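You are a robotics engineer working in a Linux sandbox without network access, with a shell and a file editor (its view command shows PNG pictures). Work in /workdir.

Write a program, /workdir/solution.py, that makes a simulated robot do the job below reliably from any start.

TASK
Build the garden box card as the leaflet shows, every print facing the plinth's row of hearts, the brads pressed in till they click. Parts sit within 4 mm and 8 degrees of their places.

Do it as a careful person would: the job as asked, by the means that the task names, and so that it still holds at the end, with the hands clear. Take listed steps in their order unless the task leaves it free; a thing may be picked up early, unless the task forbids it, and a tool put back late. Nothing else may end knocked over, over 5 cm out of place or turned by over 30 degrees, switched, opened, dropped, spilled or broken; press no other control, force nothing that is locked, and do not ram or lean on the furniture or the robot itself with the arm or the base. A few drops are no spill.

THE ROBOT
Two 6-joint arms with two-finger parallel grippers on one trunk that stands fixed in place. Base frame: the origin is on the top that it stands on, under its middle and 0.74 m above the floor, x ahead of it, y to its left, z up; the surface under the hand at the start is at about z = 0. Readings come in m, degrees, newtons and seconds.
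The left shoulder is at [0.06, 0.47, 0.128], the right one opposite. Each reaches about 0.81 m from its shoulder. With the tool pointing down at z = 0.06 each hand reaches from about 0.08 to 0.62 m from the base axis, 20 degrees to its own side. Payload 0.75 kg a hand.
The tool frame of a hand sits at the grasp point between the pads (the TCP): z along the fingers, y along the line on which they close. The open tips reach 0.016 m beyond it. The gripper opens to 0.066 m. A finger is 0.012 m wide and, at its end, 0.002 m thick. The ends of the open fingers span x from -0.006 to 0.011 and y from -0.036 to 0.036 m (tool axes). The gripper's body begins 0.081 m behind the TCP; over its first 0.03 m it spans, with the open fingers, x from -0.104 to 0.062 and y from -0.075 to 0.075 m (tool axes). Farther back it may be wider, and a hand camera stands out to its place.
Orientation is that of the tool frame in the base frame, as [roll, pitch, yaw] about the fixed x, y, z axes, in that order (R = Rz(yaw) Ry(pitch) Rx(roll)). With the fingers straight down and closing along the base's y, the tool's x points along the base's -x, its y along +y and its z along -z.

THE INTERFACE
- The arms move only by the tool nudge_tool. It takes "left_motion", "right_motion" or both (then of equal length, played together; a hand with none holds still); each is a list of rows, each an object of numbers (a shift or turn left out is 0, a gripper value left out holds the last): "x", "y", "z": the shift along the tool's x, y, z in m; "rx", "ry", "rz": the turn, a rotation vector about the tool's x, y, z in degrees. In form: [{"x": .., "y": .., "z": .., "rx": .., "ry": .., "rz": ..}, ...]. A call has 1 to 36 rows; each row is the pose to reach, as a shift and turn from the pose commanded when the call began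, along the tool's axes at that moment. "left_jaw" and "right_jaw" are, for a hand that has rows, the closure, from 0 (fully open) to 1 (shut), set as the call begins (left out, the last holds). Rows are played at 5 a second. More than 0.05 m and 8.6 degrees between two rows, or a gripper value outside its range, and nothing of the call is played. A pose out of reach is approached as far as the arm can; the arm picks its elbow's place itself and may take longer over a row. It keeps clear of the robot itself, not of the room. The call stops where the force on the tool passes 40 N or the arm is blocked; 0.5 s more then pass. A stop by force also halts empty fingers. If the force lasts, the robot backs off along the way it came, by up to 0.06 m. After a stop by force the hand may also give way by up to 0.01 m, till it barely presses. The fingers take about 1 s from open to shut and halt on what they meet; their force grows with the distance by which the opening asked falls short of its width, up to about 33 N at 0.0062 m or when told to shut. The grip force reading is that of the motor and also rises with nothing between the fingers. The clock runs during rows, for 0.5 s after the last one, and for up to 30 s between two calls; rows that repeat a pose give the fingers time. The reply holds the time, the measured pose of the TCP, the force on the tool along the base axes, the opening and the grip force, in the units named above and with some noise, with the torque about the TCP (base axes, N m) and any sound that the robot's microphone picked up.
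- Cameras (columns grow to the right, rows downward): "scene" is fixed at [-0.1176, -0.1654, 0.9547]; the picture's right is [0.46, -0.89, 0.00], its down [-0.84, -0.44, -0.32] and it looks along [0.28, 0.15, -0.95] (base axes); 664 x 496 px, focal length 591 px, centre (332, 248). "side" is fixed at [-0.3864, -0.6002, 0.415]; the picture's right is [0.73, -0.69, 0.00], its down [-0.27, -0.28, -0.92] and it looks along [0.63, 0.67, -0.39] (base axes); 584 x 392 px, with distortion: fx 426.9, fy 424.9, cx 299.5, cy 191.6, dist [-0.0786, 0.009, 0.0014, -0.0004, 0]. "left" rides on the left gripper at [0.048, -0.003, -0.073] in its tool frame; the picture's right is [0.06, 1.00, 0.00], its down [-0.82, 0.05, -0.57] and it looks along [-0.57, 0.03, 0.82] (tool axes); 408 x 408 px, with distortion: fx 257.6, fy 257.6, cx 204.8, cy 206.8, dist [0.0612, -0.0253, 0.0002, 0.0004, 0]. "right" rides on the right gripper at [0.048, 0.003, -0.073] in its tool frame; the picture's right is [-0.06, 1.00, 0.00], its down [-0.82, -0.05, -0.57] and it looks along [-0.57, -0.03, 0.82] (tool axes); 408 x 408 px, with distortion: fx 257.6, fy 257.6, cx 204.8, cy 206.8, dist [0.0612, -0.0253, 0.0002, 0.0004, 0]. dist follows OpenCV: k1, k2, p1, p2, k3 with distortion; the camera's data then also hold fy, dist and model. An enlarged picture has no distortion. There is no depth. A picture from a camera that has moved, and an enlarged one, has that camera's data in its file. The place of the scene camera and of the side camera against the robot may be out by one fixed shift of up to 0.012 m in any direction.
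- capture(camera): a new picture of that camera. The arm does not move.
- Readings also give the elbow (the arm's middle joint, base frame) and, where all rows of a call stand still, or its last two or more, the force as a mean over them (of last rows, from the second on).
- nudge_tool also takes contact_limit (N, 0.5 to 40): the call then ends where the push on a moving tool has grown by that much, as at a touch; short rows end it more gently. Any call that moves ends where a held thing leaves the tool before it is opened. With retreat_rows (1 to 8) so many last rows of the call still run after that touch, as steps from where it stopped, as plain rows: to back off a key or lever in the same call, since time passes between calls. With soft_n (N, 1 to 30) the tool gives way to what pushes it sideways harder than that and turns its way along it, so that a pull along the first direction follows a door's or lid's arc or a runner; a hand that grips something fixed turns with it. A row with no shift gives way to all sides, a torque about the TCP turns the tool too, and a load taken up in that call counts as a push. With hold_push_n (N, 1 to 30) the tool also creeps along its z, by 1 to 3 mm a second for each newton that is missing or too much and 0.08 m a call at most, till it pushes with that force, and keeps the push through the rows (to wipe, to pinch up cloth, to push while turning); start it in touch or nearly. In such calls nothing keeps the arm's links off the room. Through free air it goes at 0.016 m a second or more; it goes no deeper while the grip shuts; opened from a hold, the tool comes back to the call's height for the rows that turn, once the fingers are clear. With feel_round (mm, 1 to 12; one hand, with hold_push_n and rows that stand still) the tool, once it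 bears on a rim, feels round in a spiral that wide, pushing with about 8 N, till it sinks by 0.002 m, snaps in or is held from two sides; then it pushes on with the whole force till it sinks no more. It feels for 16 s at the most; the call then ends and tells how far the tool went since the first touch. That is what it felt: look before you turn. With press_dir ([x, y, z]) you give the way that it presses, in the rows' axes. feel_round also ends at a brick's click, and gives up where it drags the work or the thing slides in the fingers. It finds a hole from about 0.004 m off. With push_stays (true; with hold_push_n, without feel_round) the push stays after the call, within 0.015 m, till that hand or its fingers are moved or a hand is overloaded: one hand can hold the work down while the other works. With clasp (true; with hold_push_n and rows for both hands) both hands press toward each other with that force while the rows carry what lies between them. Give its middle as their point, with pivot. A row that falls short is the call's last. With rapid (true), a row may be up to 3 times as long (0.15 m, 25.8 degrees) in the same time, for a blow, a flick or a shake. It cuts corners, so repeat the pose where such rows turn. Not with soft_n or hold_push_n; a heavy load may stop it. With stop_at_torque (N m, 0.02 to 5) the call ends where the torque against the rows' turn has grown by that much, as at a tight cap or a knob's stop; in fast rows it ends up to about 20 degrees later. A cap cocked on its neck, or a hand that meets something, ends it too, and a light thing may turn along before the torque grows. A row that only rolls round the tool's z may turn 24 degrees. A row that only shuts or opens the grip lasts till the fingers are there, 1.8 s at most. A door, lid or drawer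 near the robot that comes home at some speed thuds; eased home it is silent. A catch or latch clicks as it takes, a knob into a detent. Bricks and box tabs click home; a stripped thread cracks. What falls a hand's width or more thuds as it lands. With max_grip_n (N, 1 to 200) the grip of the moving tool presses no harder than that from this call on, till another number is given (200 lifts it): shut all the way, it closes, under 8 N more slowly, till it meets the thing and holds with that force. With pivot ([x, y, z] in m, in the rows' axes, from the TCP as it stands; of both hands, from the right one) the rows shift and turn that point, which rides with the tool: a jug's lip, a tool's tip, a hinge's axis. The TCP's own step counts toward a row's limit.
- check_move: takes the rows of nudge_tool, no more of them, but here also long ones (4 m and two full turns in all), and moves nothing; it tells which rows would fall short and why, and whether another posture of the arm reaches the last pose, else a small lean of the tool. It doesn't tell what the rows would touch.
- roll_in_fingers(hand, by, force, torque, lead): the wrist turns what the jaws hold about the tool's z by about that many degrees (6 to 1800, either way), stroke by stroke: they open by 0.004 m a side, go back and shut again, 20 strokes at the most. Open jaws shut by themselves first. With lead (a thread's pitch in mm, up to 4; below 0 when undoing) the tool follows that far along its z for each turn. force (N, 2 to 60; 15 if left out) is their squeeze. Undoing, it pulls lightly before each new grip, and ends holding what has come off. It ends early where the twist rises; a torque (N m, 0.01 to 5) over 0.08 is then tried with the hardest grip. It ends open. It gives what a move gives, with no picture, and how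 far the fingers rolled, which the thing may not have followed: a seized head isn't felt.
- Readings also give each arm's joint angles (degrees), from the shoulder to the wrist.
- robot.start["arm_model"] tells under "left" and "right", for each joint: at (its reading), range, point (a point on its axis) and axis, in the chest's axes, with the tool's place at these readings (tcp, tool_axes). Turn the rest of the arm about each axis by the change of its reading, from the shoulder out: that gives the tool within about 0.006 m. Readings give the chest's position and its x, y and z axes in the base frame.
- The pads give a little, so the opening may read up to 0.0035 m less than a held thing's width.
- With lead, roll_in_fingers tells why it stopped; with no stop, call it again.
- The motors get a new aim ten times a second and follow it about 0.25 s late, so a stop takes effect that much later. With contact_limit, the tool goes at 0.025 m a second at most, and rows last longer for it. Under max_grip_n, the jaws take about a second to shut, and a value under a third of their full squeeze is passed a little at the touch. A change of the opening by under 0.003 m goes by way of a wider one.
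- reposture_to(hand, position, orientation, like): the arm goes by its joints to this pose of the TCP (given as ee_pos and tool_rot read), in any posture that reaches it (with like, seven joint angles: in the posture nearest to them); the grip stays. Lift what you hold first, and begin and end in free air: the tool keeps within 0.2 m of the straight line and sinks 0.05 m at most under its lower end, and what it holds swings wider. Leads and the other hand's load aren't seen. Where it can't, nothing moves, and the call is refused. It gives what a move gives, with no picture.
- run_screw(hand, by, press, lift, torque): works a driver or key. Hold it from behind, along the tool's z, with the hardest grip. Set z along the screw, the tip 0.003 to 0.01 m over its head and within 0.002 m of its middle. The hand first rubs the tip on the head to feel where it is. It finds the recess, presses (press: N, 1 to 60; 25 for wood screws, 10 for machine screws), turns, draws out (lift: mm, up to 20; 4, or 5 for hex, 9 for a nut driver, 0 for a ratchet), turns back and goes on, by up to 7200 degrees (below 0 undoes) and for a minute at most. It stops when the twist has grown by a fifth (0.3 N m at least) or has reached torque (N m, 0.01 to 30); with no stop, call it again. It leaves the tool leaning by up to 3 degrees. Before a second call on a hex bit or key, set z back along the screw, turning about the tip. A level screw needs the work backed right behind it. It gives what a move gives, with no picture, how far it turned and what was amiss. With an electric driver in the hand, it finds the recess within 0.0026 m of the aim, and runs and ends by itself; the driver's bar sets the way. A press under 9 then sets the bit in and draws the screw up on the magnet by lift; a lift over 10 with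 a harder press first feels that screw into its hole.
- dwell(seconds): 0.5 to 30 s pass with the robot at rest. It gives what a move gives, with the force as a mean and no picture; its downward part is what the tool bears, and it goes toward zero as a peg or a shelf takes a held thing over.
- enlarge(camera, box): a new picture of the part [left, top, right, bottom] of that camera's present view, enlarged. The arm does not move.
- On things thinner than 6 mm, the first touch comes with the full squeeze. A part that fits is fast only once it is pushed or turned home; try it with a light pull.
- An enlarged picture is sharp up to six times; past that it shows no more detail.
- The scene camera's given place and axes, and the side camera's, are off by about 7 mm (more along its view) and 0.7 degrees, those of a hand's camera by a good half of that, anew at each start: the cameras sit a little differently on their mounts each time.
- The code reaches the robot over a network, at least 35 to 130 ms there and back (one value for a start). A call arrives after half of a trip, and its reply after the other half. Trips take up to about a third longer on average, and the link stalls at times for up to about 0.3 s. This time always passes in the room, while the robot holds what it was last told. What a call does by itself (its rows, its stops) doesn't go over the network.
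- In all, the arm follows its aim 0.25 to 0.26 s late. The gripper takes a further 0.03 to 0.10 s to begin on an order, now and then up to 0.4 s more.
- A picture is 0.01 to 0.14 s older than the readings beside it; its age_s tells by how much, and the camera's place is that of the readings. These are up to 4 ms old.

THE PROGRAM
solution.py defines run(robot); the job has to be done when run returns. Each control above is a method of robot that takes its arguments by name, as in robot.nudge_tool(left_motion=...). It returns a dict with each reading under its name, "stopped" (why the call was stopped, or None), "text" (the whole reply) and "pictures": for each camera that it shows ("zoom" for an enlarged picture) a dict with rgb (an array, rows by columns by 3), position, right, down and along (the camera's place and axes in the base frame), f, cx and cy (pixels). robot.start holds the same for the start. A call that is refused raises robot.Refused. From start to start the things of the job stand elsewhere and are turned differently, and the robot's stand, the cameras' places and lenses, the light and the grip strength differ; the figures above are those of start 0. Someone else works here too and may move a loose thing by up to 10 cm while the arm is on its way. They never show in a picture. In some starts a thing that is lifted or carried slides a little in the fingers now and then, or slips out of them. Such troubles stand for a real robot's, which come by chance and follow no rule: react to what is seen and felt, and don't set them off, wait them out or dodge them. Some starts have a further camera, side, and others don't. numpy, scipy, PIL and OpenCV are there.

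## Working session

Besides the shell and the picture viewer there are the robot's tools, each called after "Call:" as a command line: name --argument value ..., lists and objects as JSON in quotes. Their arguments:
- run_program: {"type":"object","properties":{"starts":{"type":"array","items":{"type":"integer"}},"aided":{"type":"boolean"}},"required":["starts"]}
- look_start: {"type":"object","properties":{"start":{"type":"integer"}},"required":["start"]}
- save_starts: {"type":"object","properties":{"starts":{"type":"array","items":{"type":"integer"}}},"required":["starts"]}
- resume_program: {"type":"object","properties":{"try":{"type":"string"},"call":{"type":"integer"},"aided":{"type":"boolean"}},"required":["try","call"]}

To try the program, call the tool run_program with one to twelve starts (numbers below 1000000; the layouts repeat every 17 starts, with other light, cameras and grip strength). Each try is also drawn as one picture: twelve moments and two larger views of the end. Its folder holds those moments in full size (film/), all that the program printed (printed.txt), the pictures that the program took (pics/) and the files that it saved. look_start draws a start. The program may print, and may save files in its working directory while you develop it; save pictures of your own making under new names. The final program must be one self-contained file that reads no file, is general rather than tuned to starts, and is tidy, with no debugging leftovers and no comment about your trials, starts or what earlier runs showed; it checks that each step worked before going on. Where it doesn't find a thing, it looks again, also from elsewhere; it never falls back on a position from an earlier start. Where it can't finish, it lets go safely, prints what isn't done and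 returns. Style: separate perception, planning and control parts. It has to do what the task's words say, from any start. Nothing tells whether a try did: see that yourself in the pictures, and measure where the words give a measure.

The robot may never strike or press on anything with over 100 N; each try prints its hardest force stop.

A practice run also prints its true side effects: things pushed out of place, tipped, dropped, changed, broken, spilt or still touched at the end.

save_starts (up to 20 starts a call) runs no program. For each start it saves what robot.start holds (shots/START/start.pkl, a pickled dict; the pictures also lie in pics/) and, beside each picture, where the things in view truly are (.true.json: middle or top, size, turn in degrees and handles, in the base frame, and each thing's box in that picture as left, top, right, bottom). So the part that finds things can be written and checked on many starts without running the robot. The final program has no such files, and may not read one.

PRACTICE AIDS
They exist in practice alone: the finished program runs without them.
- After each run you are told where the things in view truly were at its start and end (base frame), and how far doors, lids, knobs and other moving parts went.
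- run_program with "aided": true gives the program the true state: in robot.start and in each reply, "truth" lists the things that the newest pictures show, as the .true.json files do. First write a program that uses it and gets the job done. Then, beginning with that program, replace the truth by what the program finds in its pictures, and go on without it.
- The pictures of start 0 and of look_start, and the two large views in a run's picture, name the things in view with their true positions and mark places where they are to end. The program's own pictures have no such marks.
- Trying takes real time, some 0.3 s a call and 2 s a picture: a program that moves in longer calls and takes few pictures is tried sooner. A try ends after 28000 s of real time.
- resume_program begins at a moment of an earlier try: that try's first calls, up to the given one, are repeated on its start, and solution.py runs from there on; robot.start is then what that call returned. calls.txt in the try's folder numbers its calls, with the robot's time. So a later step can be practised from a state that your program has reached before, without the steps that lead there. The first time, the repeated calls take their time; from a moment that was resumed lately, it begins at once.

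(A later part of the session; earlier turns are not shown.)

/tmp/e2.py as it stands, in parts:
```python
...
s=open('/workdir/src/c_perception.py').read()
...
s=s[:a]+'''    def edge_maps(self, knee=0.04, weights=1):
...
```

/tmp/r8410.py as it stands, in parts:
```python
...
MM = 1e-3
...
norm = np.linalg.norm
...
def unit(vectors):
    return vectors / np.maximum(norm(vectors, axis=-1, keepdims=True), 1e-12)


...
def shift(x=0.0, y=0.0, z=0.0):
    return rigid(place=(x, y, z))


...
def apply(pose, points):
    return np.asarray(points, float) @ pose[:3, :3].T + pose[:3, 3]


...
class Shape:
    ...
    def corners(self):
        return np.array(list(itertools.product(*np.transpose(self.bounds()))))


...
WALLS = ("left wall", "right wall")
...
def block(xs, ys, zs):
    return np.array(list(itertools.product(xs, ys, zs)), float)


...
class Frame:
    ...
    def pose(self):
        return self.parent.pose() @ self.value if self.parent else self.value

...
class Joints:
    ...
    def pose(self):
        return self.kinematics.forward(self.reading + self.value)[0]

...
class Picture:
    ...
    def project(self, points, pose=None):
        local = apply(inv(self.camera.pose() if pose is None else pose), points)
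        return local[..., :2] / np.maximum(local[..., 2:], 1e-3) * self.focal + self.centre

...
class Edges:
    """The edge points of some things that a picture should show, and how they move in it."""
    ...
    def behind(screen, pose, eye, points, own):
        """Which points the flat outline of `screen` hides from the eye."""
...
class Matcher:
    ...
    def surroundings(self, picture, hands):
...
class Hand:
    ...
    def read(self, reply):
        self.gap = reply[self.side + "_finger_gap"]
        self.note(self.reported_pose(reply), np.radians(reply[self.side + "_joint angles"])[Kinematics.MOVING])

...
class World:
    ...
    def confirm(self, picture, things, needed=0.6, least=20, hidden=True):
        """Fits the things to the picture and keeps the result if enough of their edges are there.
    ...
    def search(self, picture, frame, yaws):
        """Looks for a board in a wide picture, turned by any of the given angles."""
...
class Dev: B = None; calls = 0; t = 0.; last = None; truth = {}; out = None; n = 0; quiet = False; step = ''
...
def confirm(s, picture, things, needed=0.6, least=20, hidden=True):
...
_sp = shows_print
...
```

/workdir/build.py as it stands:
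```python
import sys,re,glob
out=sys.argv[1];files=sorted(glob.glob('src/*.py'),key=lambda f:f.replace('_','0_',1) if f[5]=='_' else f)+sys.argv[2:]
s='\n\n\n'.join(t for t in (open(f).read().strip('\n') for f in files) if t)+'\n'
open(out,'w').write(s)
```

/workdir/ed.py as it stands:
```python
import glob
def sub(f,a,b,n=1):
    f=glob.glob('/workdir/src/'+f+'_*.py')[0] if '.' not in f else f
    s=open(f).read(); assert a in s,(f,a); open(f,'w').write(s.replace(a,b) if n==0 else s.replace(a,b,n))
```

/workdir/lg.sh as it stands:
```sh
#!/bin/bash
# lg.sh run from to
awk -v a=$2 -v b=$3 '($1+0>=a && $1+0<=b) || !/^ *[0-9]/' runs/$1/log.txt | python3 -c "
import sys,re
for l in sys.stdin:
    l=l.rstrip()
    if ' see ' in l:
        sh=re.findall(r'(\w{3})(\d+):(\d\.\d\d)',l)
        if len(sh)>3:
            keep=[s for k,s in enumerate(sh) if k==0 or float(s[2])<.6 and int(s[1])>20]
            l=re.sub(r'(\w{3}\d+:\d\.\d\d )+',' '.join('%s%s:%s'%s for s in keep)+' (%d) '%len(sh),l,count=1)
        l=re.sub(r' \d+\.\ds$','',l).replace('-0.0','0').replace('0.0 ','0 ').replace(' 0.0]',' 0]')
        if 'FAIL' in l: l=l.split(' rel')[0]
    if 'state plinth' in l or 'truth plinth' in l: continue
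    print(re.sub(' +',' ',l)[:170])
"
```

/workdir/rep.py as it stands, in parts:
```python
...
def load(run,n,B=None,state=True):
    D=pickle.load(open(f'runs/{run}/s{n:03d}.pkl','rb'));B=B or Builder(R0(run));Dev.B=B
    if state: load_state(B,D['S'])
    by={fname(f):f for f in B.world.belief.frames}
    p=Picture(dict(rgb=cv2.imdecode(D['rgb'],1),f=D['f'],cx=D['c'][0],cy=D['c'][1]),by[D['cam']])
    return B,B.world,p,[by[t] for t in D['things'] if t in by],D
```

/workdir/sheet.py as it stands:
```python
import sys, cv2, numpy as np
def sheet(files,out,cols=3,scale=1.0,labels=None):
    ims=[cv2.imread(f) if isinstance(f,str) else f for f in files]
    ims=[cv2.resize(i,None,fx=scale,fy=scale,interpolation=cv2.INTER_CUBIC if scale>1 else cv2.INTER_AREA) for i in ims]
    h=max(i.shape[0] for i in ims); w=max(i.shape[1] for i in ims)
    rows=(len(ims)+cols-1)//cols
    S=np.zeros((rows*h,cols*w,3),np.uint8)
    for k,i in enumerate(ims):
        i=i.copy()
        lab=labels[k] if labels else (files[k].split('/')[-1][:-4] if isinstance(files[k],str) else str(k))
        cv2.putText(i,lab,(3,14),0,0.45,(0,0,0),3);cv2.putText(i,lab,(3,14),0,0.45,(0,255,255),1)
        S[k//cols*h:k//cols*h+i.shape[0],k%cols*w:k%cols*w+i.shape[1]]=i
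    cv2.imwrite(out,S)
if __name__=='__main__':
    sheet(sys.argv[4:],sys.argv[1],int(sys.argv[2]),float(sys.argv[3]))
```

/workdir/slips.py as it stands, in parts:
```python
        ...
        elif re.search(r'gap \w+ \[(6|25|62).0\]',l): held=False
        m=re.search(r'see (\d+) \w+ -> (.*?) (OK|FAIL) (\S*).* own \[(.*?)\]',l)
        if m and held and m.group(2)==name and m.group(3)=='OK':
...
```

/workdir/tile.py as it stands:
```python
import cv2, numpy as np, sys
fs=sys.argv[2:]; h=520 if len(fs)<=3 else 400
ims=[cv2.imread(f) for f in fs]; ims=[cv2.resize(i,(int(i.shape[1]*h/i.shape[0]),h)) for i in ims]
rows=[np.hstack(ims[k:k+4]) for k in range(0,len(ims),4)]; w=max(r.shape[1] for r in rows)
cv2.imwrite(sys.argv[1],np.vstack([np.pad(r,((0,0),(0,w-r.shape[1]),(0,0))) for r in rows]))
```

```bash
cd /workdir && grep -E "==|DROPPED|  print|  fallen|  pinch|handover|BACKOFF|LOST|STOPPED" runs/026_start48/log.txt | awk '/== meadow/,/== left wall/' | cut -c1-250; cat src/d3_fallen.py
```

```text
 389 == meadow sim 606 real 750
 406 DROPPED meadow 4 10 [107.2 128.6 57.6]
 406 BACKOFF left True ['meadow']
 421   print True
 425   fallen meadow [95.8 160.3 25.2] up [ 0.02 -0.36  0.93] normal [-1.   -0.04  0.  ] [([0.093, 0.156, 0.033], -88.0, 22)] [95.9 157.6 32.2]
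 425   pinch left [-56.0 11.5 0.0] z[ 0.64 -0.77 -0.  ] y[ 0.  0. -1.] [2.0] True 16.1s
 459 == banner sim 740 real 923
 473 DROPPED banner 0 8 [44.7 203.0 58.2]
 473 BACKOFF left True ['banner']
 523   print True
 536   print True
 539   fallen banner [31.5 259.8 21.2] up [-0.02 -0.04  1.  ] normal [1.   0.04 0.02] [([0.028, 0.258, 0.022], -87.0, 0)] [31.4 259.7 23.2]
 539   pinch left [-24.0 7.0 0.0] z[ 0.17 -0.98  0.  ] y[0. 0. 1.] [2.0] True 9.0s
 568 == left wall sim 1015 real 1283
class FallenSearch:
    """Looks for a flat part that has fallen and may rest in any attitude, in several pictures at once."""

    # Rounds of refining: level of the edge maps, step in mm, and how many poses are kept.
    ROUNDS = ((2, 5, 400), (2, 4, 250), (1, 3, 160), (1, 3, 100), (1, 2, 60), (1, 2, 40), (0, 1.5, 30), (0, 1, 20),
              (0, 1, 20), (0, 0.5, 1))

    def __init__(self, world, part):
        self.world, self.part, self.views = world, part, []
        self.random = np.random.default_rng(0)
        self.middle = part.shape.corners().mean(0)
        self.place = apply(part.pose(), self.middle) * (1, 1, 0)
        points, normals = along_outline(part.shape.outline, 1 * MM)
        pick = self.random.permutation(np.linspace(0, len(points) - 1, 64).astype(int))
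        self.points, self.tangents = (in_space(vectors[pick]).astype(np.float32)
                                      for vectors in (points - self.middle[:2], normals[:, ::-1] * (1, -1)))

    def add(self, picture):
        """Keeps those edges of a picture that stand out and that no known thing explains."""
        screens, hulls = self.world.matcher.surroundings(picture, self.world.hands.values())
        weights = np.ones(picture.size[::-1])
        for pixel in Edges(picture, [thing for thing, _ in screens if thing is not self.part], screens, hulls).pixels:
            cv2.circle(weights, pixel.round().astype(int), 3, 0.3, -1)
        for mask, _ in hulls:
            weights[mask] = 0
        maps = [np.array([m - 0.8 * cv2.blur(m, (25, 25)) for m in (level[:16] + np.r_[level[16:], level[16:]]) / 2])
                for level in picture.edge_maps(0.1, weights)]
        lens = np.c_[np.eye(3, 2) * picture.focal, np.r_[picture.centre + 1, 2]]
        self.views.append(((lens @ inv(picture.camera.pose())[:3]).astype(np.float32), maps))

    def scores(self, poses, level, count=64):
        """How well the outline lies on edges at each pose; those count most that all darken the same way."""
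        total = 0
        for camera, maps in self.views:
            seen = (camera @ poses.astype(np.float32)).transpose(1, 0, 2)
            x, y, depth = seen[..., :3] @ self.points[:count].T + seen[..., 3:]
            dx, dy, dz = seen[..., :3] @ self.tangents[:count].T
            u, v = x / depth, y / depth
            bins = (np.arctan2(dy - v * dz, dx - u * dz) * (8 / np.pi) + 12.5).astype(np.int32)
            rows, columns = (w.clip(0, size - 1).astype(np.int32) for w, size in zip((v, u), maps[level].shape[1:]))
            total += np.maximum(*(maps[level][(bins + side) & 15, rows, columns].mean(1) for side in (0, 8)))
        return total

    def guesses(self, count, radius):
        """Random poses of the part's middle at rest: lying, propped up, on edge or anyhow."""
        random = self.random
        tilts = np.choose(random.choice(4, count, p=(0.2, 0.5, 0.15, 0.15)),
                          [0, random.normal(0, 18 * DEG, count), np.pi / 2, random.uniform(0, np.pi / 2, count)])
        yaws, spins = random.uniform(0, 2 * np.pi, (2, count))
        turns = Rotation.from_euler("ZXZ", np.c_[yaws, tilts + np.pi * random.integers(0, 2, count), spins]).as_matrix()
        places = self.place + in_space(random.normal(0, radius, (count, 2)))
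        points = self.points[:20] @ turns.transpose(0, 2, 1) + places[:, None]
        places[:, 2] = (self.world.level_at(points) - points[..., 2]).max(1) + 1 * MM
        return rigid(turns, places)

    def best(self):
        """The pose that explains the pictures best. With more pictures it is sought farther off."""
        batches = (self.guesses(10000, 0.025 + 0.007 * len(self.views)) for _ in range(50))
        poses = np.concatenate([batch[np.argsort(-self.scores(batch, 2, 28))[:12]] for batch in batches])
        for level, step, keep in self.ROUNDS:
            twists = self.random.normal(size=(30000, 6)) * spread(step, 2 * step) * self.random.uniform(0, 1.5, (30000, 1))
            moves = rigid(Rotation.from_rotvec(twists[:, 3:]).as_matrix(), twists[:, :3])
            moves[:len(poses)] = np.eye(4)
            tried = moves[:len(moves) // len(poses) * len(poses)].reshape(-1, len(poses), 4, 4)
            tried = poses @ tried
            scores = self.scores(tried.reshape(-1, 4, 4), level).reshape(-1, len(poses))
            order = np.argsort(-scores.max(0))[:keep]
            poses = tried[scores.argmax(0)[order], order]
        return poses[0] @ shift(*-self.middle)


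def shows_print(world, picture, card):
    """Whether a card turns its print to the camera: the tint of its plain back hardly changes from spot to spot."""
    contour = (card.shape.outline / MM).astype(np.float32)
    inside = [point for point in block(range(-64, 65, 2), range(-12, 116, 2), [0])
              if cv2.pointPolygonTest(contour, point[:2], True) > 1.9]
    points, eye = apply(card.pose(), np.array(inside) * MM), picture.camera.pose()[:3, 3]
    screens, hulls = world.matcher.surroundings(picture, world.hands.values())
    columns, rows = np.clip(picture.project(points), 0, picture.size - 1).round().astype(int).T
    hidden = np.any([Edges.behind(screen, pose, eye, points, screen is card) for screen, pose in screens]
                    + [mask[rows, columns] for mask, _ in hulls], axis=0)
    colours = cv2.GaussianBlur(picture.log, (0, 0), 0.4 * MM * picture.focal / norm(eye - points[0]))[rows, columns][~hidden]
    first, second = cKDTree(points[~hidden]).query_pairs(6.1 * MM, output_type="ndarray").T
    steps = colours[first] - colours[second]
    return norm(steps - steps.mean(1, keepdims=True), axis=1).mean() > 0.012
```

```bash
cd /workdir && for s in 44 45; do echo "## $s"; grep -B12 -A4 -E "STOPPED.*(force|N)" runs/026_start$s/log.txt | cut -c1-190 | head -24; done
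```

```text
## 44
 619   see 233 right -> left rack FAIL  rel [0.0 -0.0 0.0 -0.0 0.0 0.0] own [0.0 -0.0 0.0 -0.0 0.0 -0.0] 0.0s
 619   see 234 right -> right rack OK rig168:0.94 rel [0.0 -0.1 0.1 -0.0 -0.0 0.0] own [-0.0 -0.0 0.0 -0.0 -0.0 0.0] 0.1s
 622   see 235 right -> plinth OK pli54:1.00 ban90:0.87 mea69:0.97 hil24:0.58 sky123:0.91 lef150:0.92 rig264:0.91 but32:0.75 pin108:0.94 ora106:0.96 sun6:1.00 tre99:0.86 clo35:0.89 rel [0.2 
 622   see 236 right -> left rack FAIL lef15:1.00 rel [0.0 0.0 0.0 -0.0 0.0 -0.0] own [-0.0 0.0 0.0 -0.0 0.0 -0.0] 0.0s
 622   see 237 right -> right rack OK rig148:0.93 rel [0.2 -0.1 0.3 0.0 -0.0 -0.0] own [0.0 -0.0 0.0 0.0 -0.0 0.0] 0.1s
 624   see 238 right -> right rack OK rig88:1.00 rel [0.2 -0.4 0.3 0.0 0.0 -0.1] own [0.2 -0.4 0.0 -0.0 0.0 -0.1] 0.3s
 625   see 239 right -> roof OK roo95:1.00 rel [-0.2 0.2 -0.9 -0.1 -0.0 0.0] own [-0.1 0.2 -0.9 -0.1 -0.0 0.0] 0.7s
 627   see 240 right -> right rack OK rig75:1.00 rel [0.5 0.0 -0.0 0.0 0.0 0.0] own [0.5 0.0 -0.0 -0.0 0.0 0.0] 0.2s
 628   see 241 right -> roof OK roo174:0.99 rel [-0.9 0.4 -2.3 0.0 0.3 -0.2] own [-0.7 0.3 -2.0 0.0 0.3 -0.2] 0.4s
 631   see 242 right -> roof OK roo131:1.00 rel [-0.1 -0.3 -0.3 -0.0 -0.0 0.0] own [-0.1 -0.3 -0.0 -0.0 -0.0 0.0] 0.2s
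 633   see 243 right -> roof OK roo133:1.00 rel [-0.1 -0.1 -0.0 0.0 0.0 0.0] own [-0.1 -0.1 -0.0 -0.0 0.0 0.0] 0.2s
 634   settle right 1 [0.9 2.1 -2.0] -> [-1.0 -0.4 -0.4]
 639 STOPPED stopped in row 1 (right hand): the force on the tool passed its limit at 42 N (the readings are from after the stop); the commanded pose is now the measured one
 641   gap right [66.0] [66.0] 0.3
 642   touch right err [-2.1 -2.9 -8.8] F [0.3, 0.4, -2.8] gap 0.0658
 642 LOST roof
 642   offset roof [245.0 -79.8 -1128.4 -1.5 -7.7 28.3]
## 45
 319   see 141 right -> right rack OK rig59:1.00 red117:0.87 but156:0.92 roo5:1.00 rel [-0.1 -0.1 -0.0 0.0 -0.0 0.1] own [-0.1 -0.1 -0.0 0.0 0.0 0.1] 0.3s
 320   see 142 right -> orange flower OK ora111:0.74 rel [2.3 0.8 -1.4 0.2 1.9 -0.4] own [2.2 0.7 -1.4 0.2 1.9 -0.4] 0.3s
 320   print True
 322   see 143 right -> right rack OK rig77:0.90 red58:0.91 but119:0.92 rel [0.6 -0.1 0.1 -0.0 0.0 0.0] own [0.6 -0.1 -0.0 -0.0 0.0 0.0] 0.3s
 323   see 144 right -> orange flower FAIL ora148:0.64 rel [0.0 0.0 -0.0 0.0 -0.0 -0.0] own [0.0 -0.0 0.0 0.0 0.0 -0.0] 0.2s
 325   see 145 right -> right rack OK rig94:1.00 red111:0.86 but108:0.96 roo35:1.00 rel [-0.3 0.4 0.2 -0.1 -0.1 -0.1] own [-0.4 0.5 0.0 -0.0 -0.0 -0.1] 0.3s
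 326   see 146 right -> orange flower FAIL ora154:0.68 rel [0.0 0.0 0.0 0.0 -0.0 0.0] own [0.0 0.0 0.0 -0.0 0.0 -0.0] 0.4s
 329   see 147 right -> right rack OK rig117:0.96 red110:0.95 but47:0.87 roo59:1.00 rel [-0.1 -0.6 -0.2 -0.0 0.0 -0.1] own [-0.1 -0.6 0.0 -0.0 0.0 -0.1] 0.3s
 330   see 148 right -> orange flower OK ora143:0.73 rel [0.9 -0.5 1.4 0.4 -1.1 -0.3] own [0.9 -0.4 1.1 0.3 -1.1 -0.3] 0.5s
 330   offset orange flower [299.0 10.7 -62.7 -2.2 -2.6 85.9]
 330   fallen orange flower [243.1 -221.5 27.7] up [0.05 1.   0.07] normal [-1.    0.05 -0.  ] [([0.246, -0.198, 0.032], -93.0, 86)] [244.2 -197.6 29.5]
 330   pinch right [0.0 41.0 0.0] z[-0.64 -0.77  0.  ] y[0. 0. 1.] [2.0] True 2.2s
 332 STOPPED stopped in row 8 (right hand): the force on the tool passed its limit at 50 N (the readings are from after the stop); the commanded pose is now the measured one
 332 BACKOFF right False []
 334   touch right err [-0.1 0.2 -6.2] F [0.0, -0.2, -2.9] gap 0.0158
 337   see 149 scene -> plinth OK pli262:0.63 hil77:0.75 sky61:0.72 sun185:0.74 clo59:0.76 rel [-0.1 0.0 -0.0 0.0 0.0 -0.0] own [-0.0 0.0 0.0 0.0 0.0 -0.0] 1.0s
 337   see 150 scene -> left rack FAIL  rel [0.0 0.0 0.0 0.0 0.0 0.0] own [0.0 0.0 0.0 0.0 0.0 0.0] 0.0s
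```

```bash
cd /workdir && ./lg.sh 026_start48 474 545 | grep -E "banner|print" | cut -c1-150; cat rep.py
```

```text
 487 see 179 left -> banner FAIL ban97:0.36
 490 see 181 left -> banner FAIL ban84:0.48
 493 see 183 left -> banner FAIL ban84:0.58
 497 see 185 left -> banner FAIL ban82:0.37
 501 see 187 right -> banner FAIL ban99:0.35
 504 see 189 right -> banner FAIL ban84:0.27
 507 see 191 right -> banner FAIL ban93:0.41
 513 see 196 left -> banner FAIL ban85:0.58
 516 see 198 left -> banner OK ban83:0.77 rel [-3.0 -0.2 0.1 -6.4 -2.2 -3.4] own [-2.9 -0.2 0.1 -6.4 -2.1 -3.4]
 519 see 200 left -> banner FAIL ban79:0.57
 523 see 202 left -> banner OK ban74:0.88 rel [1.0 -1.9 0.6 0.2 1.7 3.5] own [1.2 -1.9 0.7 0.2 1.7 3.5]
 523 print True
 527 see 204 right -> banner FAIL ban90:0.57
 530 see 206 right -> banner FAIL ban93:0.52
 536 see 211 left -> banner OK ban87:0.92 rel [1.1 -0.2 0.3 -12.0 -3.1 -3.5] own [1.1 -0.2 0.2 -11.9 -3.1 -3.5]
 536 print True
 539 see 213 left -> banner OK ban86:0.84 rel [0.5 0.5 -2.4 1.1 2.1 0.2] own [0.4 0.4 -1.9 1.0 2.1 0.2]
 539 offset banner [-205.0 4.0 98.9 -3.9 -179.6 -1.9]
 539 fallen banner [31.5 259.8 21.2] up [-0.02 -0.04 1. ] normal [1. 0.04 0.02] [([0.028, 0.258, 0.022], -87.0, 0)] [31.4 259.7 23.2]
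 542 see 214 left -> banner OK ban48:0.58 rel [-0.1 -0.2 -0.5 0 0.1 -0.4] own [-0.1 -0.2 -0.2 0 0.1 -0.4]
 544 see 215 left -> banner OK ban57:0.65 rel [0 0 0 -0.2 0.1 -0.4] own [0 0 0 -0.2 0.1 -0.4]
import sys,os,pickle
os.system('python3 build.py /tmp/r%d.py dev.py'%os.getpid());exec(compile(open('/tmp/r%d.py'%os.getpid()).read(),'/tmp/r%d.py'%os.getpid(),'exec'))
from sheet import sheet
Dev.quiet=True;Dev.out=sys.stdout
class R0:
    Refused=Exception
    def __init__(s,run): s.start=pickle.load(open(f'runs/{run}/start.pkl','rb'))
def load(run,n,B=None,state=True):
    D=pickle.load(open(f'runs/{run}/s{n:03d}.pkl','rb'));B=B or Builder(R0(run));Dev.B=B
    if state: load_state(B,D['S'])
    by={fname(f):f for f in B.world.belief.frames}
    p=Picture(dict(rgb=cv2.imdecode(D['rgb'],1),f=D['f'],cx=D['c'][0],cy=D['c'][1]),by[D['cam']])
    return B,B.world,p,[by[t] for t in D['things'] if t in by],D
```

```bash
cd /workdir && python3 tile.py v/a.png runs/026_start48/o198.jpg runs/026_start48/o202.jpg runs/026_start48/o211.jpg runs/026_start48/o213.jpg; grep -h -A8 "  print" runs/02[456]*/log.txt | grep -c print; sed -n 1,150p src/b_models.py | grep -n "CARDS\|def \|^[A-Z_]* =" 
```

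```text
40
5:BOARD_TOP = 18 * MM      # height of the plinth and of both racks
6:TAB_DEPTH = 14 * MM
7:MAX_GAP = 66 * MM        # of the fingers
8:TIP = 17.4 * MM          # how far the shut fingertips reach beyond the grasp point
11:def rectangle(x, y, width, height):
15:def oval(x, y, a, b=None, start=0, end=360):
20:def mirrored(right_half):
25:def along_outline(outline, spacing):
48:    def __init__(self, outline=None, below=0.0, above=0.0):
53:    def add(self, points, along, across, face, side, kind=PLAIN):
59:    def add_rim(self, outline, z, facing=1, spacing=3.0, hole=False, face_slope=0.0, side_slope=0.0, kind=PLAIN):
65:    def add_line(self, start, end, normal, spacing=3.0, kind=PLAIN):
72:    def top(self, x):
76:    def bounds(self):
79:    def corners(self):
86:    def __init__(self, tab, body, plain_tab=True):
99:def stalk(stem, head):
104:def round_head(stem, height, radius):
108:def wall_card():
117:CARDS = {
135:def seat(x, y, yaw=0, height=0):
141:PLINTH_SEATS = {
```

View /workdir/v/a.png

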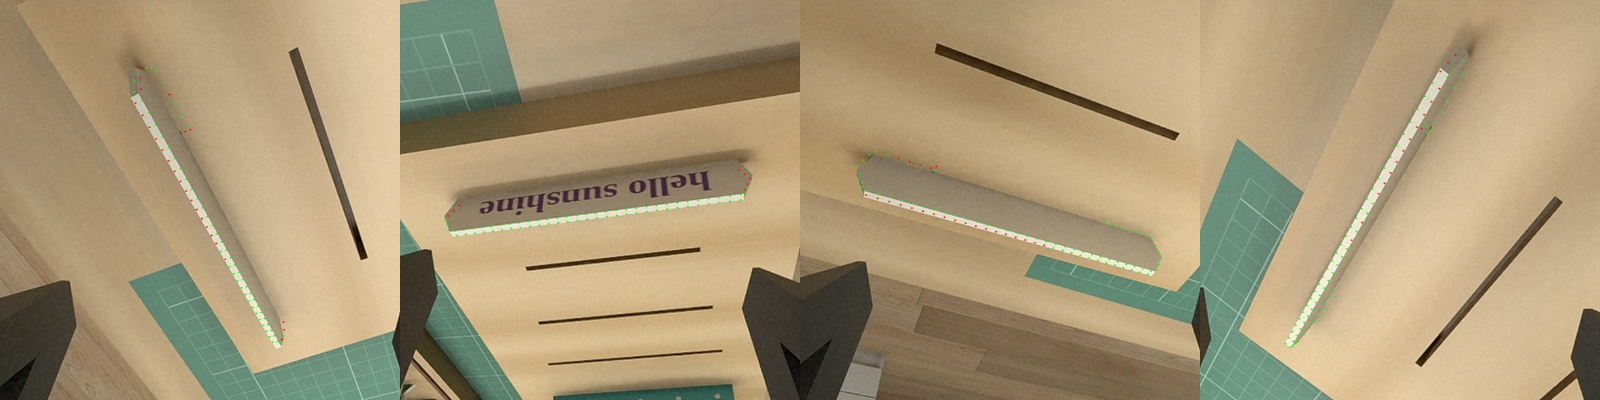

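```bash
cd /workdir && cat > pr.py <<'EOF'
exec(open('rep.py').read())
import glob,random
Dev.out=open('/dev/null','w')
rng=np.random.default_rng(0); random.seed(0)
def feats(world,picture,card,pose):
    contour=(card.shape.outline/MM).astype(np.float32)
    g=block(range(-64,65,2),range(-12,116,2),[0]); d=np.array([cv2.pointPolygonTest(contour,p[:2],True) for p in g]); g=g[d>1.9]; d=d[d>1.9]
    points,eye=apply(pose,g*MM),picture.camera.pose()[:3,3]
    screens,hulls=world.matcher.surroundings(picture,world.hands.values())
    px=picture.project(points); inside=((px>0)&(px<picture.size-1)).all(1)
    columns,rows=np.clip(px,0,picture.size-1).round().astype(int).T
    hidden=np.any([Edges.behind(screen,p,eye,points,screen is card) for screen,p in screens if screen is not card]+[mask[rows,columns] for mask,_ in hulls]+[~inside,(g[:,1]<1)&(card.parent in world.boards)],axis=0)
    if (~hidden).sum()<max(20,.6*(g[:,1]>=1).sum()): return None
    col=cv2.GaussianBlur(picture.log,(0,0),.4*MM*picture.focal/norm(eye-points[0]))[rows,columns][~hidden]
    return g[~hidden],d[~hidden],col
out=[]
for run in sorted(glob.glob('runs/02[36]_start*')):
    run=run[5:]
    if run in('026_start48',): continue
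    B=None; files=sorted(glob.glob(f'runs/{run}/s[0-9]*.pkl'))[:230]; random.shuffle(files)
    for f in files[:45]:
        try: B,W,p,things,D=load(run,int(f[-7:-4]),B)
        except Exception as e: continue
        if p.camera.name not in W.hands or not things or not W.confirm(p,things): continue
        for c in things:
            if c.name in W.cards and c.name not in WALLS and c.parent is not None:
                mid=apply(c.pose(),c.shape.corners().mean(0)); e=p.camera.pose()[:3,3]-mid; facing=c.pose()[:3,2]@unit(e)
                if abs(facing)>.4 and p.focal/norm(e)>2500:
                    for err in (0,1.2):
                        F=feats(W,p,c,shift(*rng.normal(0,err*MM,3))@c.pose())
                        if F: out.append((c.name,facing,err,*F))
pickle.dump(out,open('/tmp/pr.pkl','wb')); print(len(out))
EOF
timeout 560 python3 pr.py 2>&1 | tail -3
```

```text
    pose, rows = thing.pose(), thing.shape.rows
                               ^^^^^^^^^^^^^^^^
AttributeError: 'NoneType' object has no attribute 'rows'
```

```bash
cd /workdir && sed -i 's/if p.camera.name not in W.hands or not things or not W.confirm/if p.camera.name not in W.hands or not things or any(t.shape is None for t in things) or not W.confirm/' pr.py && timeout 570 python3 pr.py 2>&1 | tail -3
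cat > pr2.py <<'EOF'
import pickle,numpy as np
from scipy.spatial import cKDTree
D=pickle.load(open('/tmp/pr.pkl','rb'))
def stat(g,d,col,kind):
    k=d>kind[1]
    if k.sum()<8: k=d>d.max()-1.2
    a,b=cKDTree(g[k]).query_pairs(6.1,output_type='ndarray').T
    s=col[k][a]-col[k][b]; ch=np.linalg.norm(s-s.mean(1,keepdims=True),axis=1)
    return {'mean':ch.mean(),'q75':np.quantile(ch,.75),'q85':np.quantile(ch,.85)}[kind[0]]
names=sorted({r[0] for r in D})
for kind in (('mean',1.9),('mean',3),('q75',1.9),('q85',3)):
    print(kind)
    for n in names:
        o=[]
        for front in (1,0):
            for err in (0,1.2):
                v=[stat(*r[3:],kind) for r in D if r[0]==n and (r[1]>0)==front and r[2]==err]
                o.append('%3d: %.3f %.3f'%(len(v),*np.quantile(v,(.03,.5) if front else (.5,.97))) if v else ' '*16)
        print('  %-14s'%n,*o,sep=' | ')
EOF
python3 pr2.py
```

```text
12
('mean', 1.9)
  hill           |                  |                  |   2: 0.004 0.005 |   2: 0.004 0.004
  red flower     |   1: 0.176 0.176 |   1: 0.180 0.180 |                  |                 
  sun            |   3: 0.099 0.104 |   3: 0.095 0.101 |                  |                 
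('mean', 3)
  hill           |                  |                  |   2: 0.004 0.005 |   2: 0.004 0.004
  red flower     |   1: 0.191 0.191 |   1: 0.186 0.186 |                  |                 
  sun            |   3: 0.097 0.102 |   3: 0.091 0.093 |                  |                 
('q75', 1.9)
  hill           |                  |                  |   2: 0.005 0.005 |   2: 0.005 0.005
  red flower     |   1: 0.369 0.369 |   1: 0.372 0.372 |                  |                 
  sun            |   3: 0.178 0.190 |   3: 0.167 0.188 |                  |                 
('q85', 3)
  hill           |                  |                  |   2: 0.006 0.006 |   2: 0.006 0.006
  red flower     |   1: 0.455 0.455 |   1: 0.494 0.494 |                  |                 
  sun            |   3: 0.257 0.261 |   3: 0.244 0.244 |                  |                 
```

```bash
cd /workdir && sed -i 's/>2500/>1100/; s/max(20,.6\*/max(20,.45*/' pr.py && timeout 570 python3 pr.py 2>&1 | tail -3; python3 pr2.py
```

```text
2364
('mean', 1.9)
  banner         |  17: 0.024 0.033 |  16: 0.027 0.035 |  10: 0.022 0.030 |  10: 0.024 0.030
  butterfly      | 108: 0.076 0.187 | 108: 0.086 0.194 |                  |                 
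  cloud          | 127: 0.006 0.009 | 129: 0.006 0.010 |                  |                 
  hill           |  92: 0.018 0.036 |  94: 0.021 0.039 |   2: 0.004 0.005 |   2: 0.004 0.004
  meadow         |  62: 0.072 0.081 |  65: 0.069 0.083 |                  |                 
  orange flower  | 126: 0.092 0.239 | 126: 0.097 0.241 |                  |                 
  pink flower    | 130: 0.146 0.190 | 130: 0.146 0.193 |                  |                 
  red flower     |  76: 0.192 0.227 |  78: 0.182 0.225 |   1: 0.007 0.007 |   1: 0.014 0.014
  sky            | 159: 0.026 0.031 | 157: 0.026 0.032 |   3: 0.004 0.007 |   3: 0.005 0.008
  sun            |  80: 0.082 0.125 |  83: 0.094 0.130 |                  |                 
  tree           | 185: 0.131 0.159 | 184: 0.134 0.163 |                  |                 
('mean', 3)
  banner         |  17: 0.024 0.032 |  16: 0.027 0.036 |  10: 0.013 0.021 |  10: 0.015 0.028
  butterfly      | 108: 0.077 0.196 | 108: 0.081 0.199 |                  |                 
  cloud          | 127: 0.005 0.008 | 129: 0.005 0.009 |                  |                 
  hill           |  92: 0.014 0.033 |  94: 0.016 0.036 |   2: 0.004 0.005 |   2: 0.004 0.004
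  meadow         |  62: 0.068 0.076 |  65: 0.069 0.080 |                  |                 
  orange flower  | 126: 0.096 0.195 | 126: 0.093 0.212 |                  |                 
  pink flower    | 130: 0.136 0.173 | 130: 0.141 0.179 |                  |                 
  red flower     |  76: 0.186 0.212 |  78: 0.168 0.215 |   1: 0.005 0.005 |   1: 0.011 0.011
  sky            | 159: 0.023 0.028 | 157: 0.023 0.028 |   3: 0.003 0.006 |   3: 0.004 0.007
  sun            |  80: 0.086 0.112 |  83: 0.087 0.119 |                  |                 
  tree           | 185: 0.146 0.171 | 184: 0.146 0.171 |                  |                 
('q75', 1.9)
  banner         |  17: 0.030 0.045 |  16: 0.038 0.047 |  10: 0.019 0.032 |  10: 0.020 0.036
  butterfly      | 108: 0.110 0.292 | 108: 0.131 0.314 |                  |                 
  cloud          | 127: 0.005 0.009 | 129: 0.006 0.010 |                  |                 
  hill           |  92: 0.016 0.033 |  94: 0.017 0.036 |   2: 0.005 0.005 |   2: 0.005 0.005
  meadow         |  62: 0.077 0.104 |  65: 0.074 0.111 |                  |                 
  orange flower  | 126: 0.136 0.357 | 126: 0.129 0.361 |                  |                 
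  pink flower    | 130: 0.225 0.307 | 130: 0.218 0.319 |                  |                 
  red flower     |  76: 0.293 0.346 |  78: 0.278 0.355 |   1: 0.008 0.008 |   1: 0.011 0.011
  sky            | 159: 0.031 0.036 | 157: 0.031 0.036 |   3: 0.004 0.009 |   3: 0.005 0.009
  sun            |  80: 0.127 0.198 |  83: 0.139 0.208 |                  |                 
  tree           | 185: 0.153 0.227 | 184: 0.152 0.236 |                  |                 
('q85', 3)
  banner         |  17: 0.044 0.061 |  16: 0.048 0.068 |  10: 0.020 0.035 |  10: 0.022 0.065
  butterfly      | 108: 0.213 0.410 | 108: 0.217 0.412 |                  |                 
  cloud          | 127: 0.006 0.010 | 129: 0.006 0.011 |                  |                 
  hill           |  92: 0.020 0.040 |  94: 0.021 0.047 |   2: 0.006 0.006 |   2: 0.006 0.006
  meadow         |  62: 0.153 0.178 |  65: 0.146 0.186 |                  |                 
  orange flower  | 126: 0.275 0.394 | 126: 0.210 0.432 |                  |                 
  pink flower    | 130: 0.272 0.373 | 130: 0.273 0.398 |                  |                 
  red flower     |  76: 0.364 0.435 |  78: 0.338 0.446 |   1: 0.009 0.009 |   1: 0.013 0.013
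  sky            | 159: 0.037 0.044 | 157: 0.038 0.045 |   3: 0.005 0.010 |   3: 0.005 0.011
  sun            |  80: 0.176 0.251 |  83: 0.182 0.259 |                  |                 
  tree           | 185: 0.344 0.437 | 184: 0.321 0.427 |                  |                 
```

```bash
cd /workdir && cat > pr3.py <<'EOF'
import pickle,numpy as np,cv2,random
D=pickle.load(open('/tmp/pr.pkl','rb')); random.seed(1)
rows=[]
for n,front in (('cloud',1),('banner',1),('banner',0),('hill',1),('sky',1),('sky',0)):
    R=[r for r in D if r[0]==n and (r[1]>0)==front and r[2]==0]; R.sort(key=lambda r:-len(r[3])); R=R[:len(R)//2+1]; random.shuffle(R); row=[]
    for r in (R*8)[:2]:
        im=np.zeros((66,66,3)); g=r[3].astype(int); im[(116-g[:,1])//2,(g[:,0]+64)//2]=np.exp(r[5]); im/=im.max()
        row.append(cv2.resize((im[...,::-1]*255).astype(np.uint8),None,fx=3.6,fy=3.6,interpolation=0))
    rows.append(np.vstack(row))
cv2.imwrite('v/a.png',np.hstack(rows))
EOF
python3 pr3.py; grep -n "self.log" src/c_perception.py; grep -h "cloud" runs/025_start27/log.txt | grep -E "print|fallen| OK clo" | head -4 | cut -c1-120;  grep -h "cloud" runs/025_start22/log.txt | grep -E "print|fallen| OK clo" | head -4 | cut -c1-120; grep -B1 "  print" runs/02[45]_*/log.txt | grep -A1 "> cloud" | cut -c1-70
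```

```text
113:        self.log = np.log(cv2.GaussianBlur(self.rgb.astype(np.float32), (0, 0), 0.8) + 14)
129:        gx, gy = (cv2.Sobel(self.log, -1, i, 1 - i, scale=1 / 8) for i in (1, 0))
155:        profile = sum(cv2.remap(self.log, (line + k * sideways).astype(np.float32), None, cv2.INTER_LINEAR,
 208   see 65 right -> cloud OK clo183:0.87 rel [0.1 -0.4 1.3 1.1 -2.3 0.9] own [0.1 -0.4 1.3 1.1 -2.3 0.9] 0.4s
 211   see 67 right -> cloud OK clo205:0.88 rel [0.6 0.8 -0.3 -0.5 0.4 -0.4] own [0.4 0.5 -0.3 -0.5 0.3 -0.4] 0.4s
 211   fallen cloud [245.6 -111.6 1.0] up [-1.  0. -0.] normal [ 0.  0. -1.] [([0.209, -0.113, 0.001], -90.0, 90)] [208.
 214   see 68 right -> cloud OK clo154:0.90 rel [0.6 -0.3 0.2 0.3 0.0 -0.1] own [0.5 -0.2 0.1 0.3 0.0 -0.1] 0.3s
 185   see 71 left -> cloud OK clo200:0.87 rel [-0.5 0.3 -0.7 0.4 -2.3 -0.0] own [-0.5 0.3 -0.7 0.4 -2.3 -0.0] 0.3s
 188   see 73 left -> cloud OK clo206:0.84 rel [0.5 0.1 0.3 -0.1 1.6 -0.4] own [0.4 0.2 0.2 -0.1 1.6 -0.4] 0.3s
 188   fallen cloud [203.7 40.1 30.3] up [ 0.39 -0.01  0.92] normal [-0.92  0.01  0.39] [([0.217, 0.041, 0.066], -91.0, 
 192   see 74 right -> cloud OK clo115:0.86 rel [-1.0 1.3 -0.5 -0.2 0.2 0.3] own [-0.5 0.2 -0.5 -0.3 0.1 0.3] 0.3s
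runs/025_start22/log.txt- 185   see 71 left -> cloud OK clo200:0.87 re
runs/025_start22/log.txt: 185   print True
--
runs/025_start27/log.txt- 208   see 65 right -> cloud OK clo183:0.87 r
runs/025_start27/log.txt: 208   print False
```

View /workdir/v/a.png

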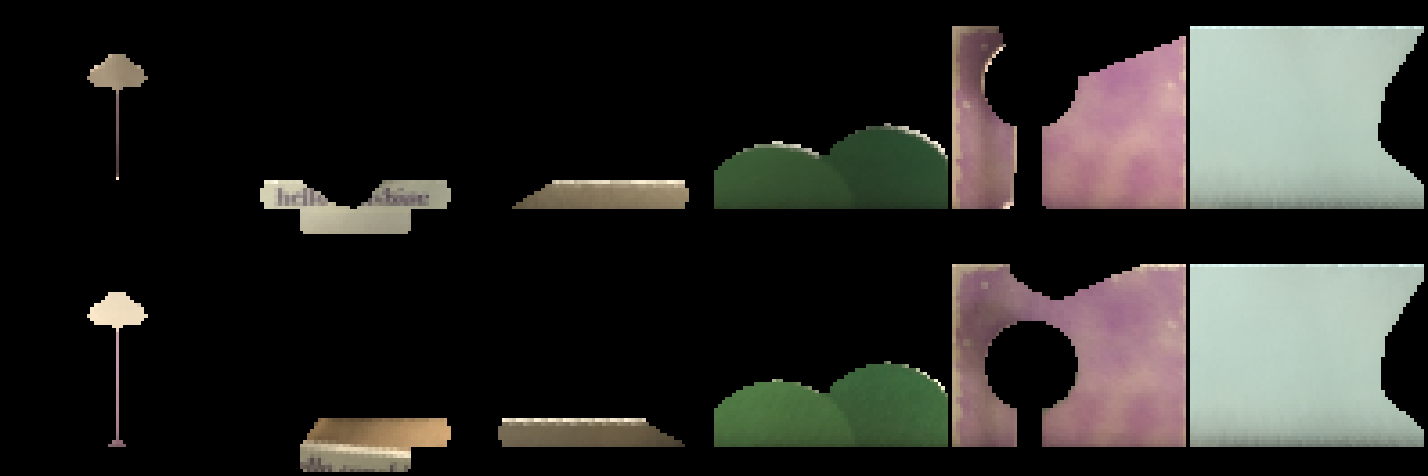

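```bash
cd /workdir && cat > pr4.py <<'EOF'
import pickle,numpy as np
D=pickle.load(open('/tmp/pr.pkl','rb'))
for n in sorted({r[0] for r in D}):
  for front in (1,0):
    R=[r for r in D if r[0]==n and (r[1]>0)==front]
    if not R: continue
    Q=np.array([np.quantile((r[5]@(-.5,1,-.5))[r[3][:,1]>0],(.07,.15,.5,.75,.85)) for r in R if (r[3][:,1]>0).sum()>5])
    print('%-14s'%n,'FB'[1-front],'%3d'%len(R),*['%5.2f %5.2f %5.2f'%tuple(np.quantile(q,(.03,.5,.97))) for q in Q.T],sep=' | ')
EOF
python3 pr4.py; sed -n 84,134p src/b_models.py
```

```text
banner         | F |  33 | -0.11 -0.05  0.05 | -0.06 -0.02  0.06 |  0.03  0.04  0.08 |  0.04  0.06  0.10 |  0.05  0.07  0.10
banner         | B |  20 |  0.02  0.04  0.06 |  0.02  0.05  0.06 |  0.03  0.05  0.08 |  0.04  0.06  0.09 |  0.04  0.06  0.09
butterfly      | F | 216 | -0.07 -0.04  0.32 | -0.06 -0.04  0.42 | -0.04 -0.02  0.46 | -0.02  0.05  0.48 | -0.00  0.41  0.52
cloud          | F | 256 | -0.20 -0.17  0.03 | -0.19 -0.14  0.04 | -0.08  0.03  0.06 |  0.01  0.03  0.06 |  0.01  0.03  0.07
hill           | F | 186 |  0.10  0.29  0.46 |  0.24  0.38  0.48 |  0.39  0.44  0.50 |  0.41  0.46  0.51 |  0.42  0.47  0.52
hill           | B |   4 |  0.00  0.00  0.00 |  0.00  0.00  0.00 |  0.01  0.01  0.01 |  0.01  0.01  0.01 |  0.01  0.01  0.01
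meadow         | F | 127 |  0.09  0.21  0.26 |  0.20  0.33  0.39 |  0.37  0.41  0.46 |  0.40  0.44  0.48 |  0.42  0.45  0.49
orange flower  | F | 252 |  0.01  0.03  0.06 |  0.02  0.04  0.08 |  0.09  0.14  0.50 |  0.13  0.18  0.53 |  0.15  0.24  0.54
pink flower    | F | 260 | -0.70 -0.65 -0.57 | -0.68 -0.63 -0.53 | -0.57 -0.46 -0.17 | -0.21 -0.07  0.14 | -0.04  0.10  0.38
red flower     | F | 154 | -0.49 -0.46 -0.39 | -0.48 -0.44 -0.37 | -0.39 -0.30 -0.07 | -0.09 -0.03  0.06 |  0.01  0.04  0.38
red flower     | B |   2 |  0.05  0.05  0.05 |  0.05  0.05  0.05 |  0.06  0.06  0.06 |  0.06  0.06  0.06 |  0.06  0.06  0.06
sky            | F | 316 | -0.28 -0.26 -0.22 | -0.26 -0.23 -0.20 | -0.19 -0.17 -0.14 | -0.15 -0.13 -0.10 | -0.13 -0.11 -0.07
sky            | B |   6 |  0.05  0.08  0.08 |  0.05  0.08  0.08 |  0.06  0.08  0.08 |  0.06  0.09  0.09 |  0.06  0.09  0.09
sun            | F | 163 | -0.18 -0.15  0.04 | -0.17  0.29  0.37 |  0.29  0.37  0.42 |  0.34  0.39  0.44 |  0.35  0.40  0.44
tree           | F | 369 | -0.06 -0.00  0.08 | -0.02  0.03  0.24 |  0.29  0.47  0.53 |  0.38  0.51  0.55 |  0.40  0.52  0.56
    """A card, 2 mm thick. Its origin is the middle of the line above its tab; z leaves the print."""

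    def __init__(self, tab, body, plain_tab=True):
        half = tab / 2
        foot = [(-half, 0), (-half, -11), (2 - half, -14), (half - 2, -14), (half, -11), (half, 0)]
        outline = np.r_[foot, body]
        super().__init__(outline, 1, 1)
        self.tab = tab
        spacing = 2.0 if tab < 20 else 3.5
        for facing in (1, -1):
            self.add_rim(outline, facing, facing, spacing)
        if plain_tab:
            self.add_line((-half, 0, 1), (half, 0, 1), UP, spacing)


def stalk(stem, head):
    """A cut-out: flared foot, stem and head. The head's right half is given from the stem up."""
    return Card(12, mirrored(np.r_[[(10, 0), (stem, 5.3)], head]))


def round_head(stem, height, radius):
    return stalk(stem, oval(0, height, radius, start=-np.degrees(np.arccos(stem / radius)), end=88))


def wall_card():
    card = Card(92, mirrored([(58, 0), (58, 40), (28, 108), (14, 108), (14, 112.5), (11, 116)]))
    for row, column, facing in itertools.product(range(0, 16, 3), range(-3, 4), (1, -1)):
        x, y = column * 12, 8 + row * 6
        if (row + column) % 2 == 0 and abs(x) < 54 - max(0, y - 40) * 0.44:
            card.add_rim(oval(x, y, 1.7, start=-22.5, end=337.5), facing, facing, 2.7, kind=Shape.PRINTED)
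    return card


CARDS = {
    "sky": Card(100, mirrored([(66, 0), (66, 104)]), plain_tab=False),
    "tree": round_head(5, 66, 21),
    "cloud": stalk(3.5, np.r_[[(3.5, 66.3)], oval(10, 74.5, 8, start=-90, end=80), oval(0, 78, 11, start=28, end=88)]),
    "sun": round_head(3.5, 80, 17),
    "hill": Card(88, np.r_[[(66, 0)], oval(31, 0, 46, 50, 40.5, 139.5), oval(-30, 0, 44, 40, 54, 145), [(-66, 0)]]),
    "pink flower": round_head(3.5, 42.5, 13.5),
    "orange flower": round_head(3.5, 48.5, 13.5),
    "butterfly": stalk(3.5, np.r_[oval(5.5, 50.5, 5.5, start=-110, end=30), oval(7.5, 59.5, 7.5, start=-50, end=165)]),
    "red flower": round_head(3.5, 38.5, 13.5),
    "meadow": Card(76, mirrored(np.r_[[(66, 0)], oval(44, -16, 42, start=58.5, end=119),
                                      oval(0, -7, 36, start=49.5, end=88)])),
    "banner": Card(64, mirrored([(52, 0), (56, 9), (52, 18)]), plain_tab=False),
    "right wall": wall_card(),
    "left wall": wall_card(),
}
```

```bash
cd /workdir && cat > /tmp/e.py <<'EOF'
from ed import sub
sub('d3','''    """Whether a card turns its print to the camera: the tint of its plain back hardly changes from spot to spot."""
''','''    """Whether a card turns its print to the camera: every print has some green or some purple, and no back has."""
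''')
sub('d3','''    colours = cv2.GaussianBlur(picture.log, (0, 0), 0.4 * MM * picture.focal / norm(eye - points[0]))[rows, columns][~hidden]
    first, second = cKDTree(points[~hidden]).query_pairs(6.1 * MM, output_type="ndarray").T
    steps = colours[first] - colours[second]
    return norm(steps - steps.mean(1, keepdims=True), axis=1).mean() > 0.012
''','''    colours = cv2.GaussianBlur(picture.log, (0, 0), 0.4 * MM * picture.focal / norm(eye - points[0]))[rows, columns]
    least, usual, most = np.quantile(colours[~hidden] @ (-0.5, 1, -0.5), (0.07, 0.5, 0.88))     # greenness
    return most > 0.2 or least < max(usual - 0.04, -0.08)
''')
EOF
PYTHONPATH=. python3 /tmp/e.py; grep -n cKDTree src/*.py
cat > pr5.py <<'EOF'
import pickle,numpy as np
D=pickle.load(open('/tmp/pr.pkl','rb'))
def f(r):
    l,u,m=np.quantile(r[5]@(-.5,1,-.5),(.07,.5,.88)); return m>.2 or l<max(u-.04,-.08)
print({(n,front):'%d/%d'%(sum(f(r)==front for r in R),len(R)) for n in sorted({r[0] for r in D}) for front in (1,0) for R in [[r for r in D if r[0]==n and (r[1]>0)==front]] if R})
exec(open('rep.py').read()); import glob,re
Dev.out=open('/dev/null','w'); ims=[]
for fn in sorted(glob.glob('runs/02[456]*/log.txt')):
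    L=open(fn).read().split('\n'); run=fn.split('/')[1]
    for a,b in zip(L,L[1:]):
        if '  print' in b:
            n=int(re.search(r'see (\d+)',a).group(1))
            try: B,W,p,things,_=load(run,n)
            except Exception as e: continue
            W.confirm(p,things); r=_sp(W,p,things[0]); im=cv2.resize(p.rgb[...,::-1],(200,200)); cv2.putText(im,'%s %s'%(r,b.split()[-1][0]),(3,16),0,.6,(0,0,255),2); ims.append(im)
ims+=[ims[0]*0]*(-len(ims)%8); cv2.imwrite('v/a.png',np.vstack([np.hstack(ims[k:k+8]) for k in range(0,len(ims),8)]))
EOF
python3 pr5.py
```

```text
src/a_geometry.py:17:from scipy.spatial import cKDTree
{('banner', 1): '33/33', ('banner', 0): '20/20', ('butterfly', 1): '195/216', ('cloud', 1): '244/256', ('hill', 1): '186/186', ('hill', 0): '4/4', ('meadow', 1): '127/127', ('orange flower', 1): '252/252', ('pink flower', 1): '260/260', ('red flower', 1): '154/154', ('red flower', 0): '2/2', ('sky', 1): '316/316', ('sky', 0): '6/6', ('sun', 1): '163/163', ('tree', 1): '369/369'}
```

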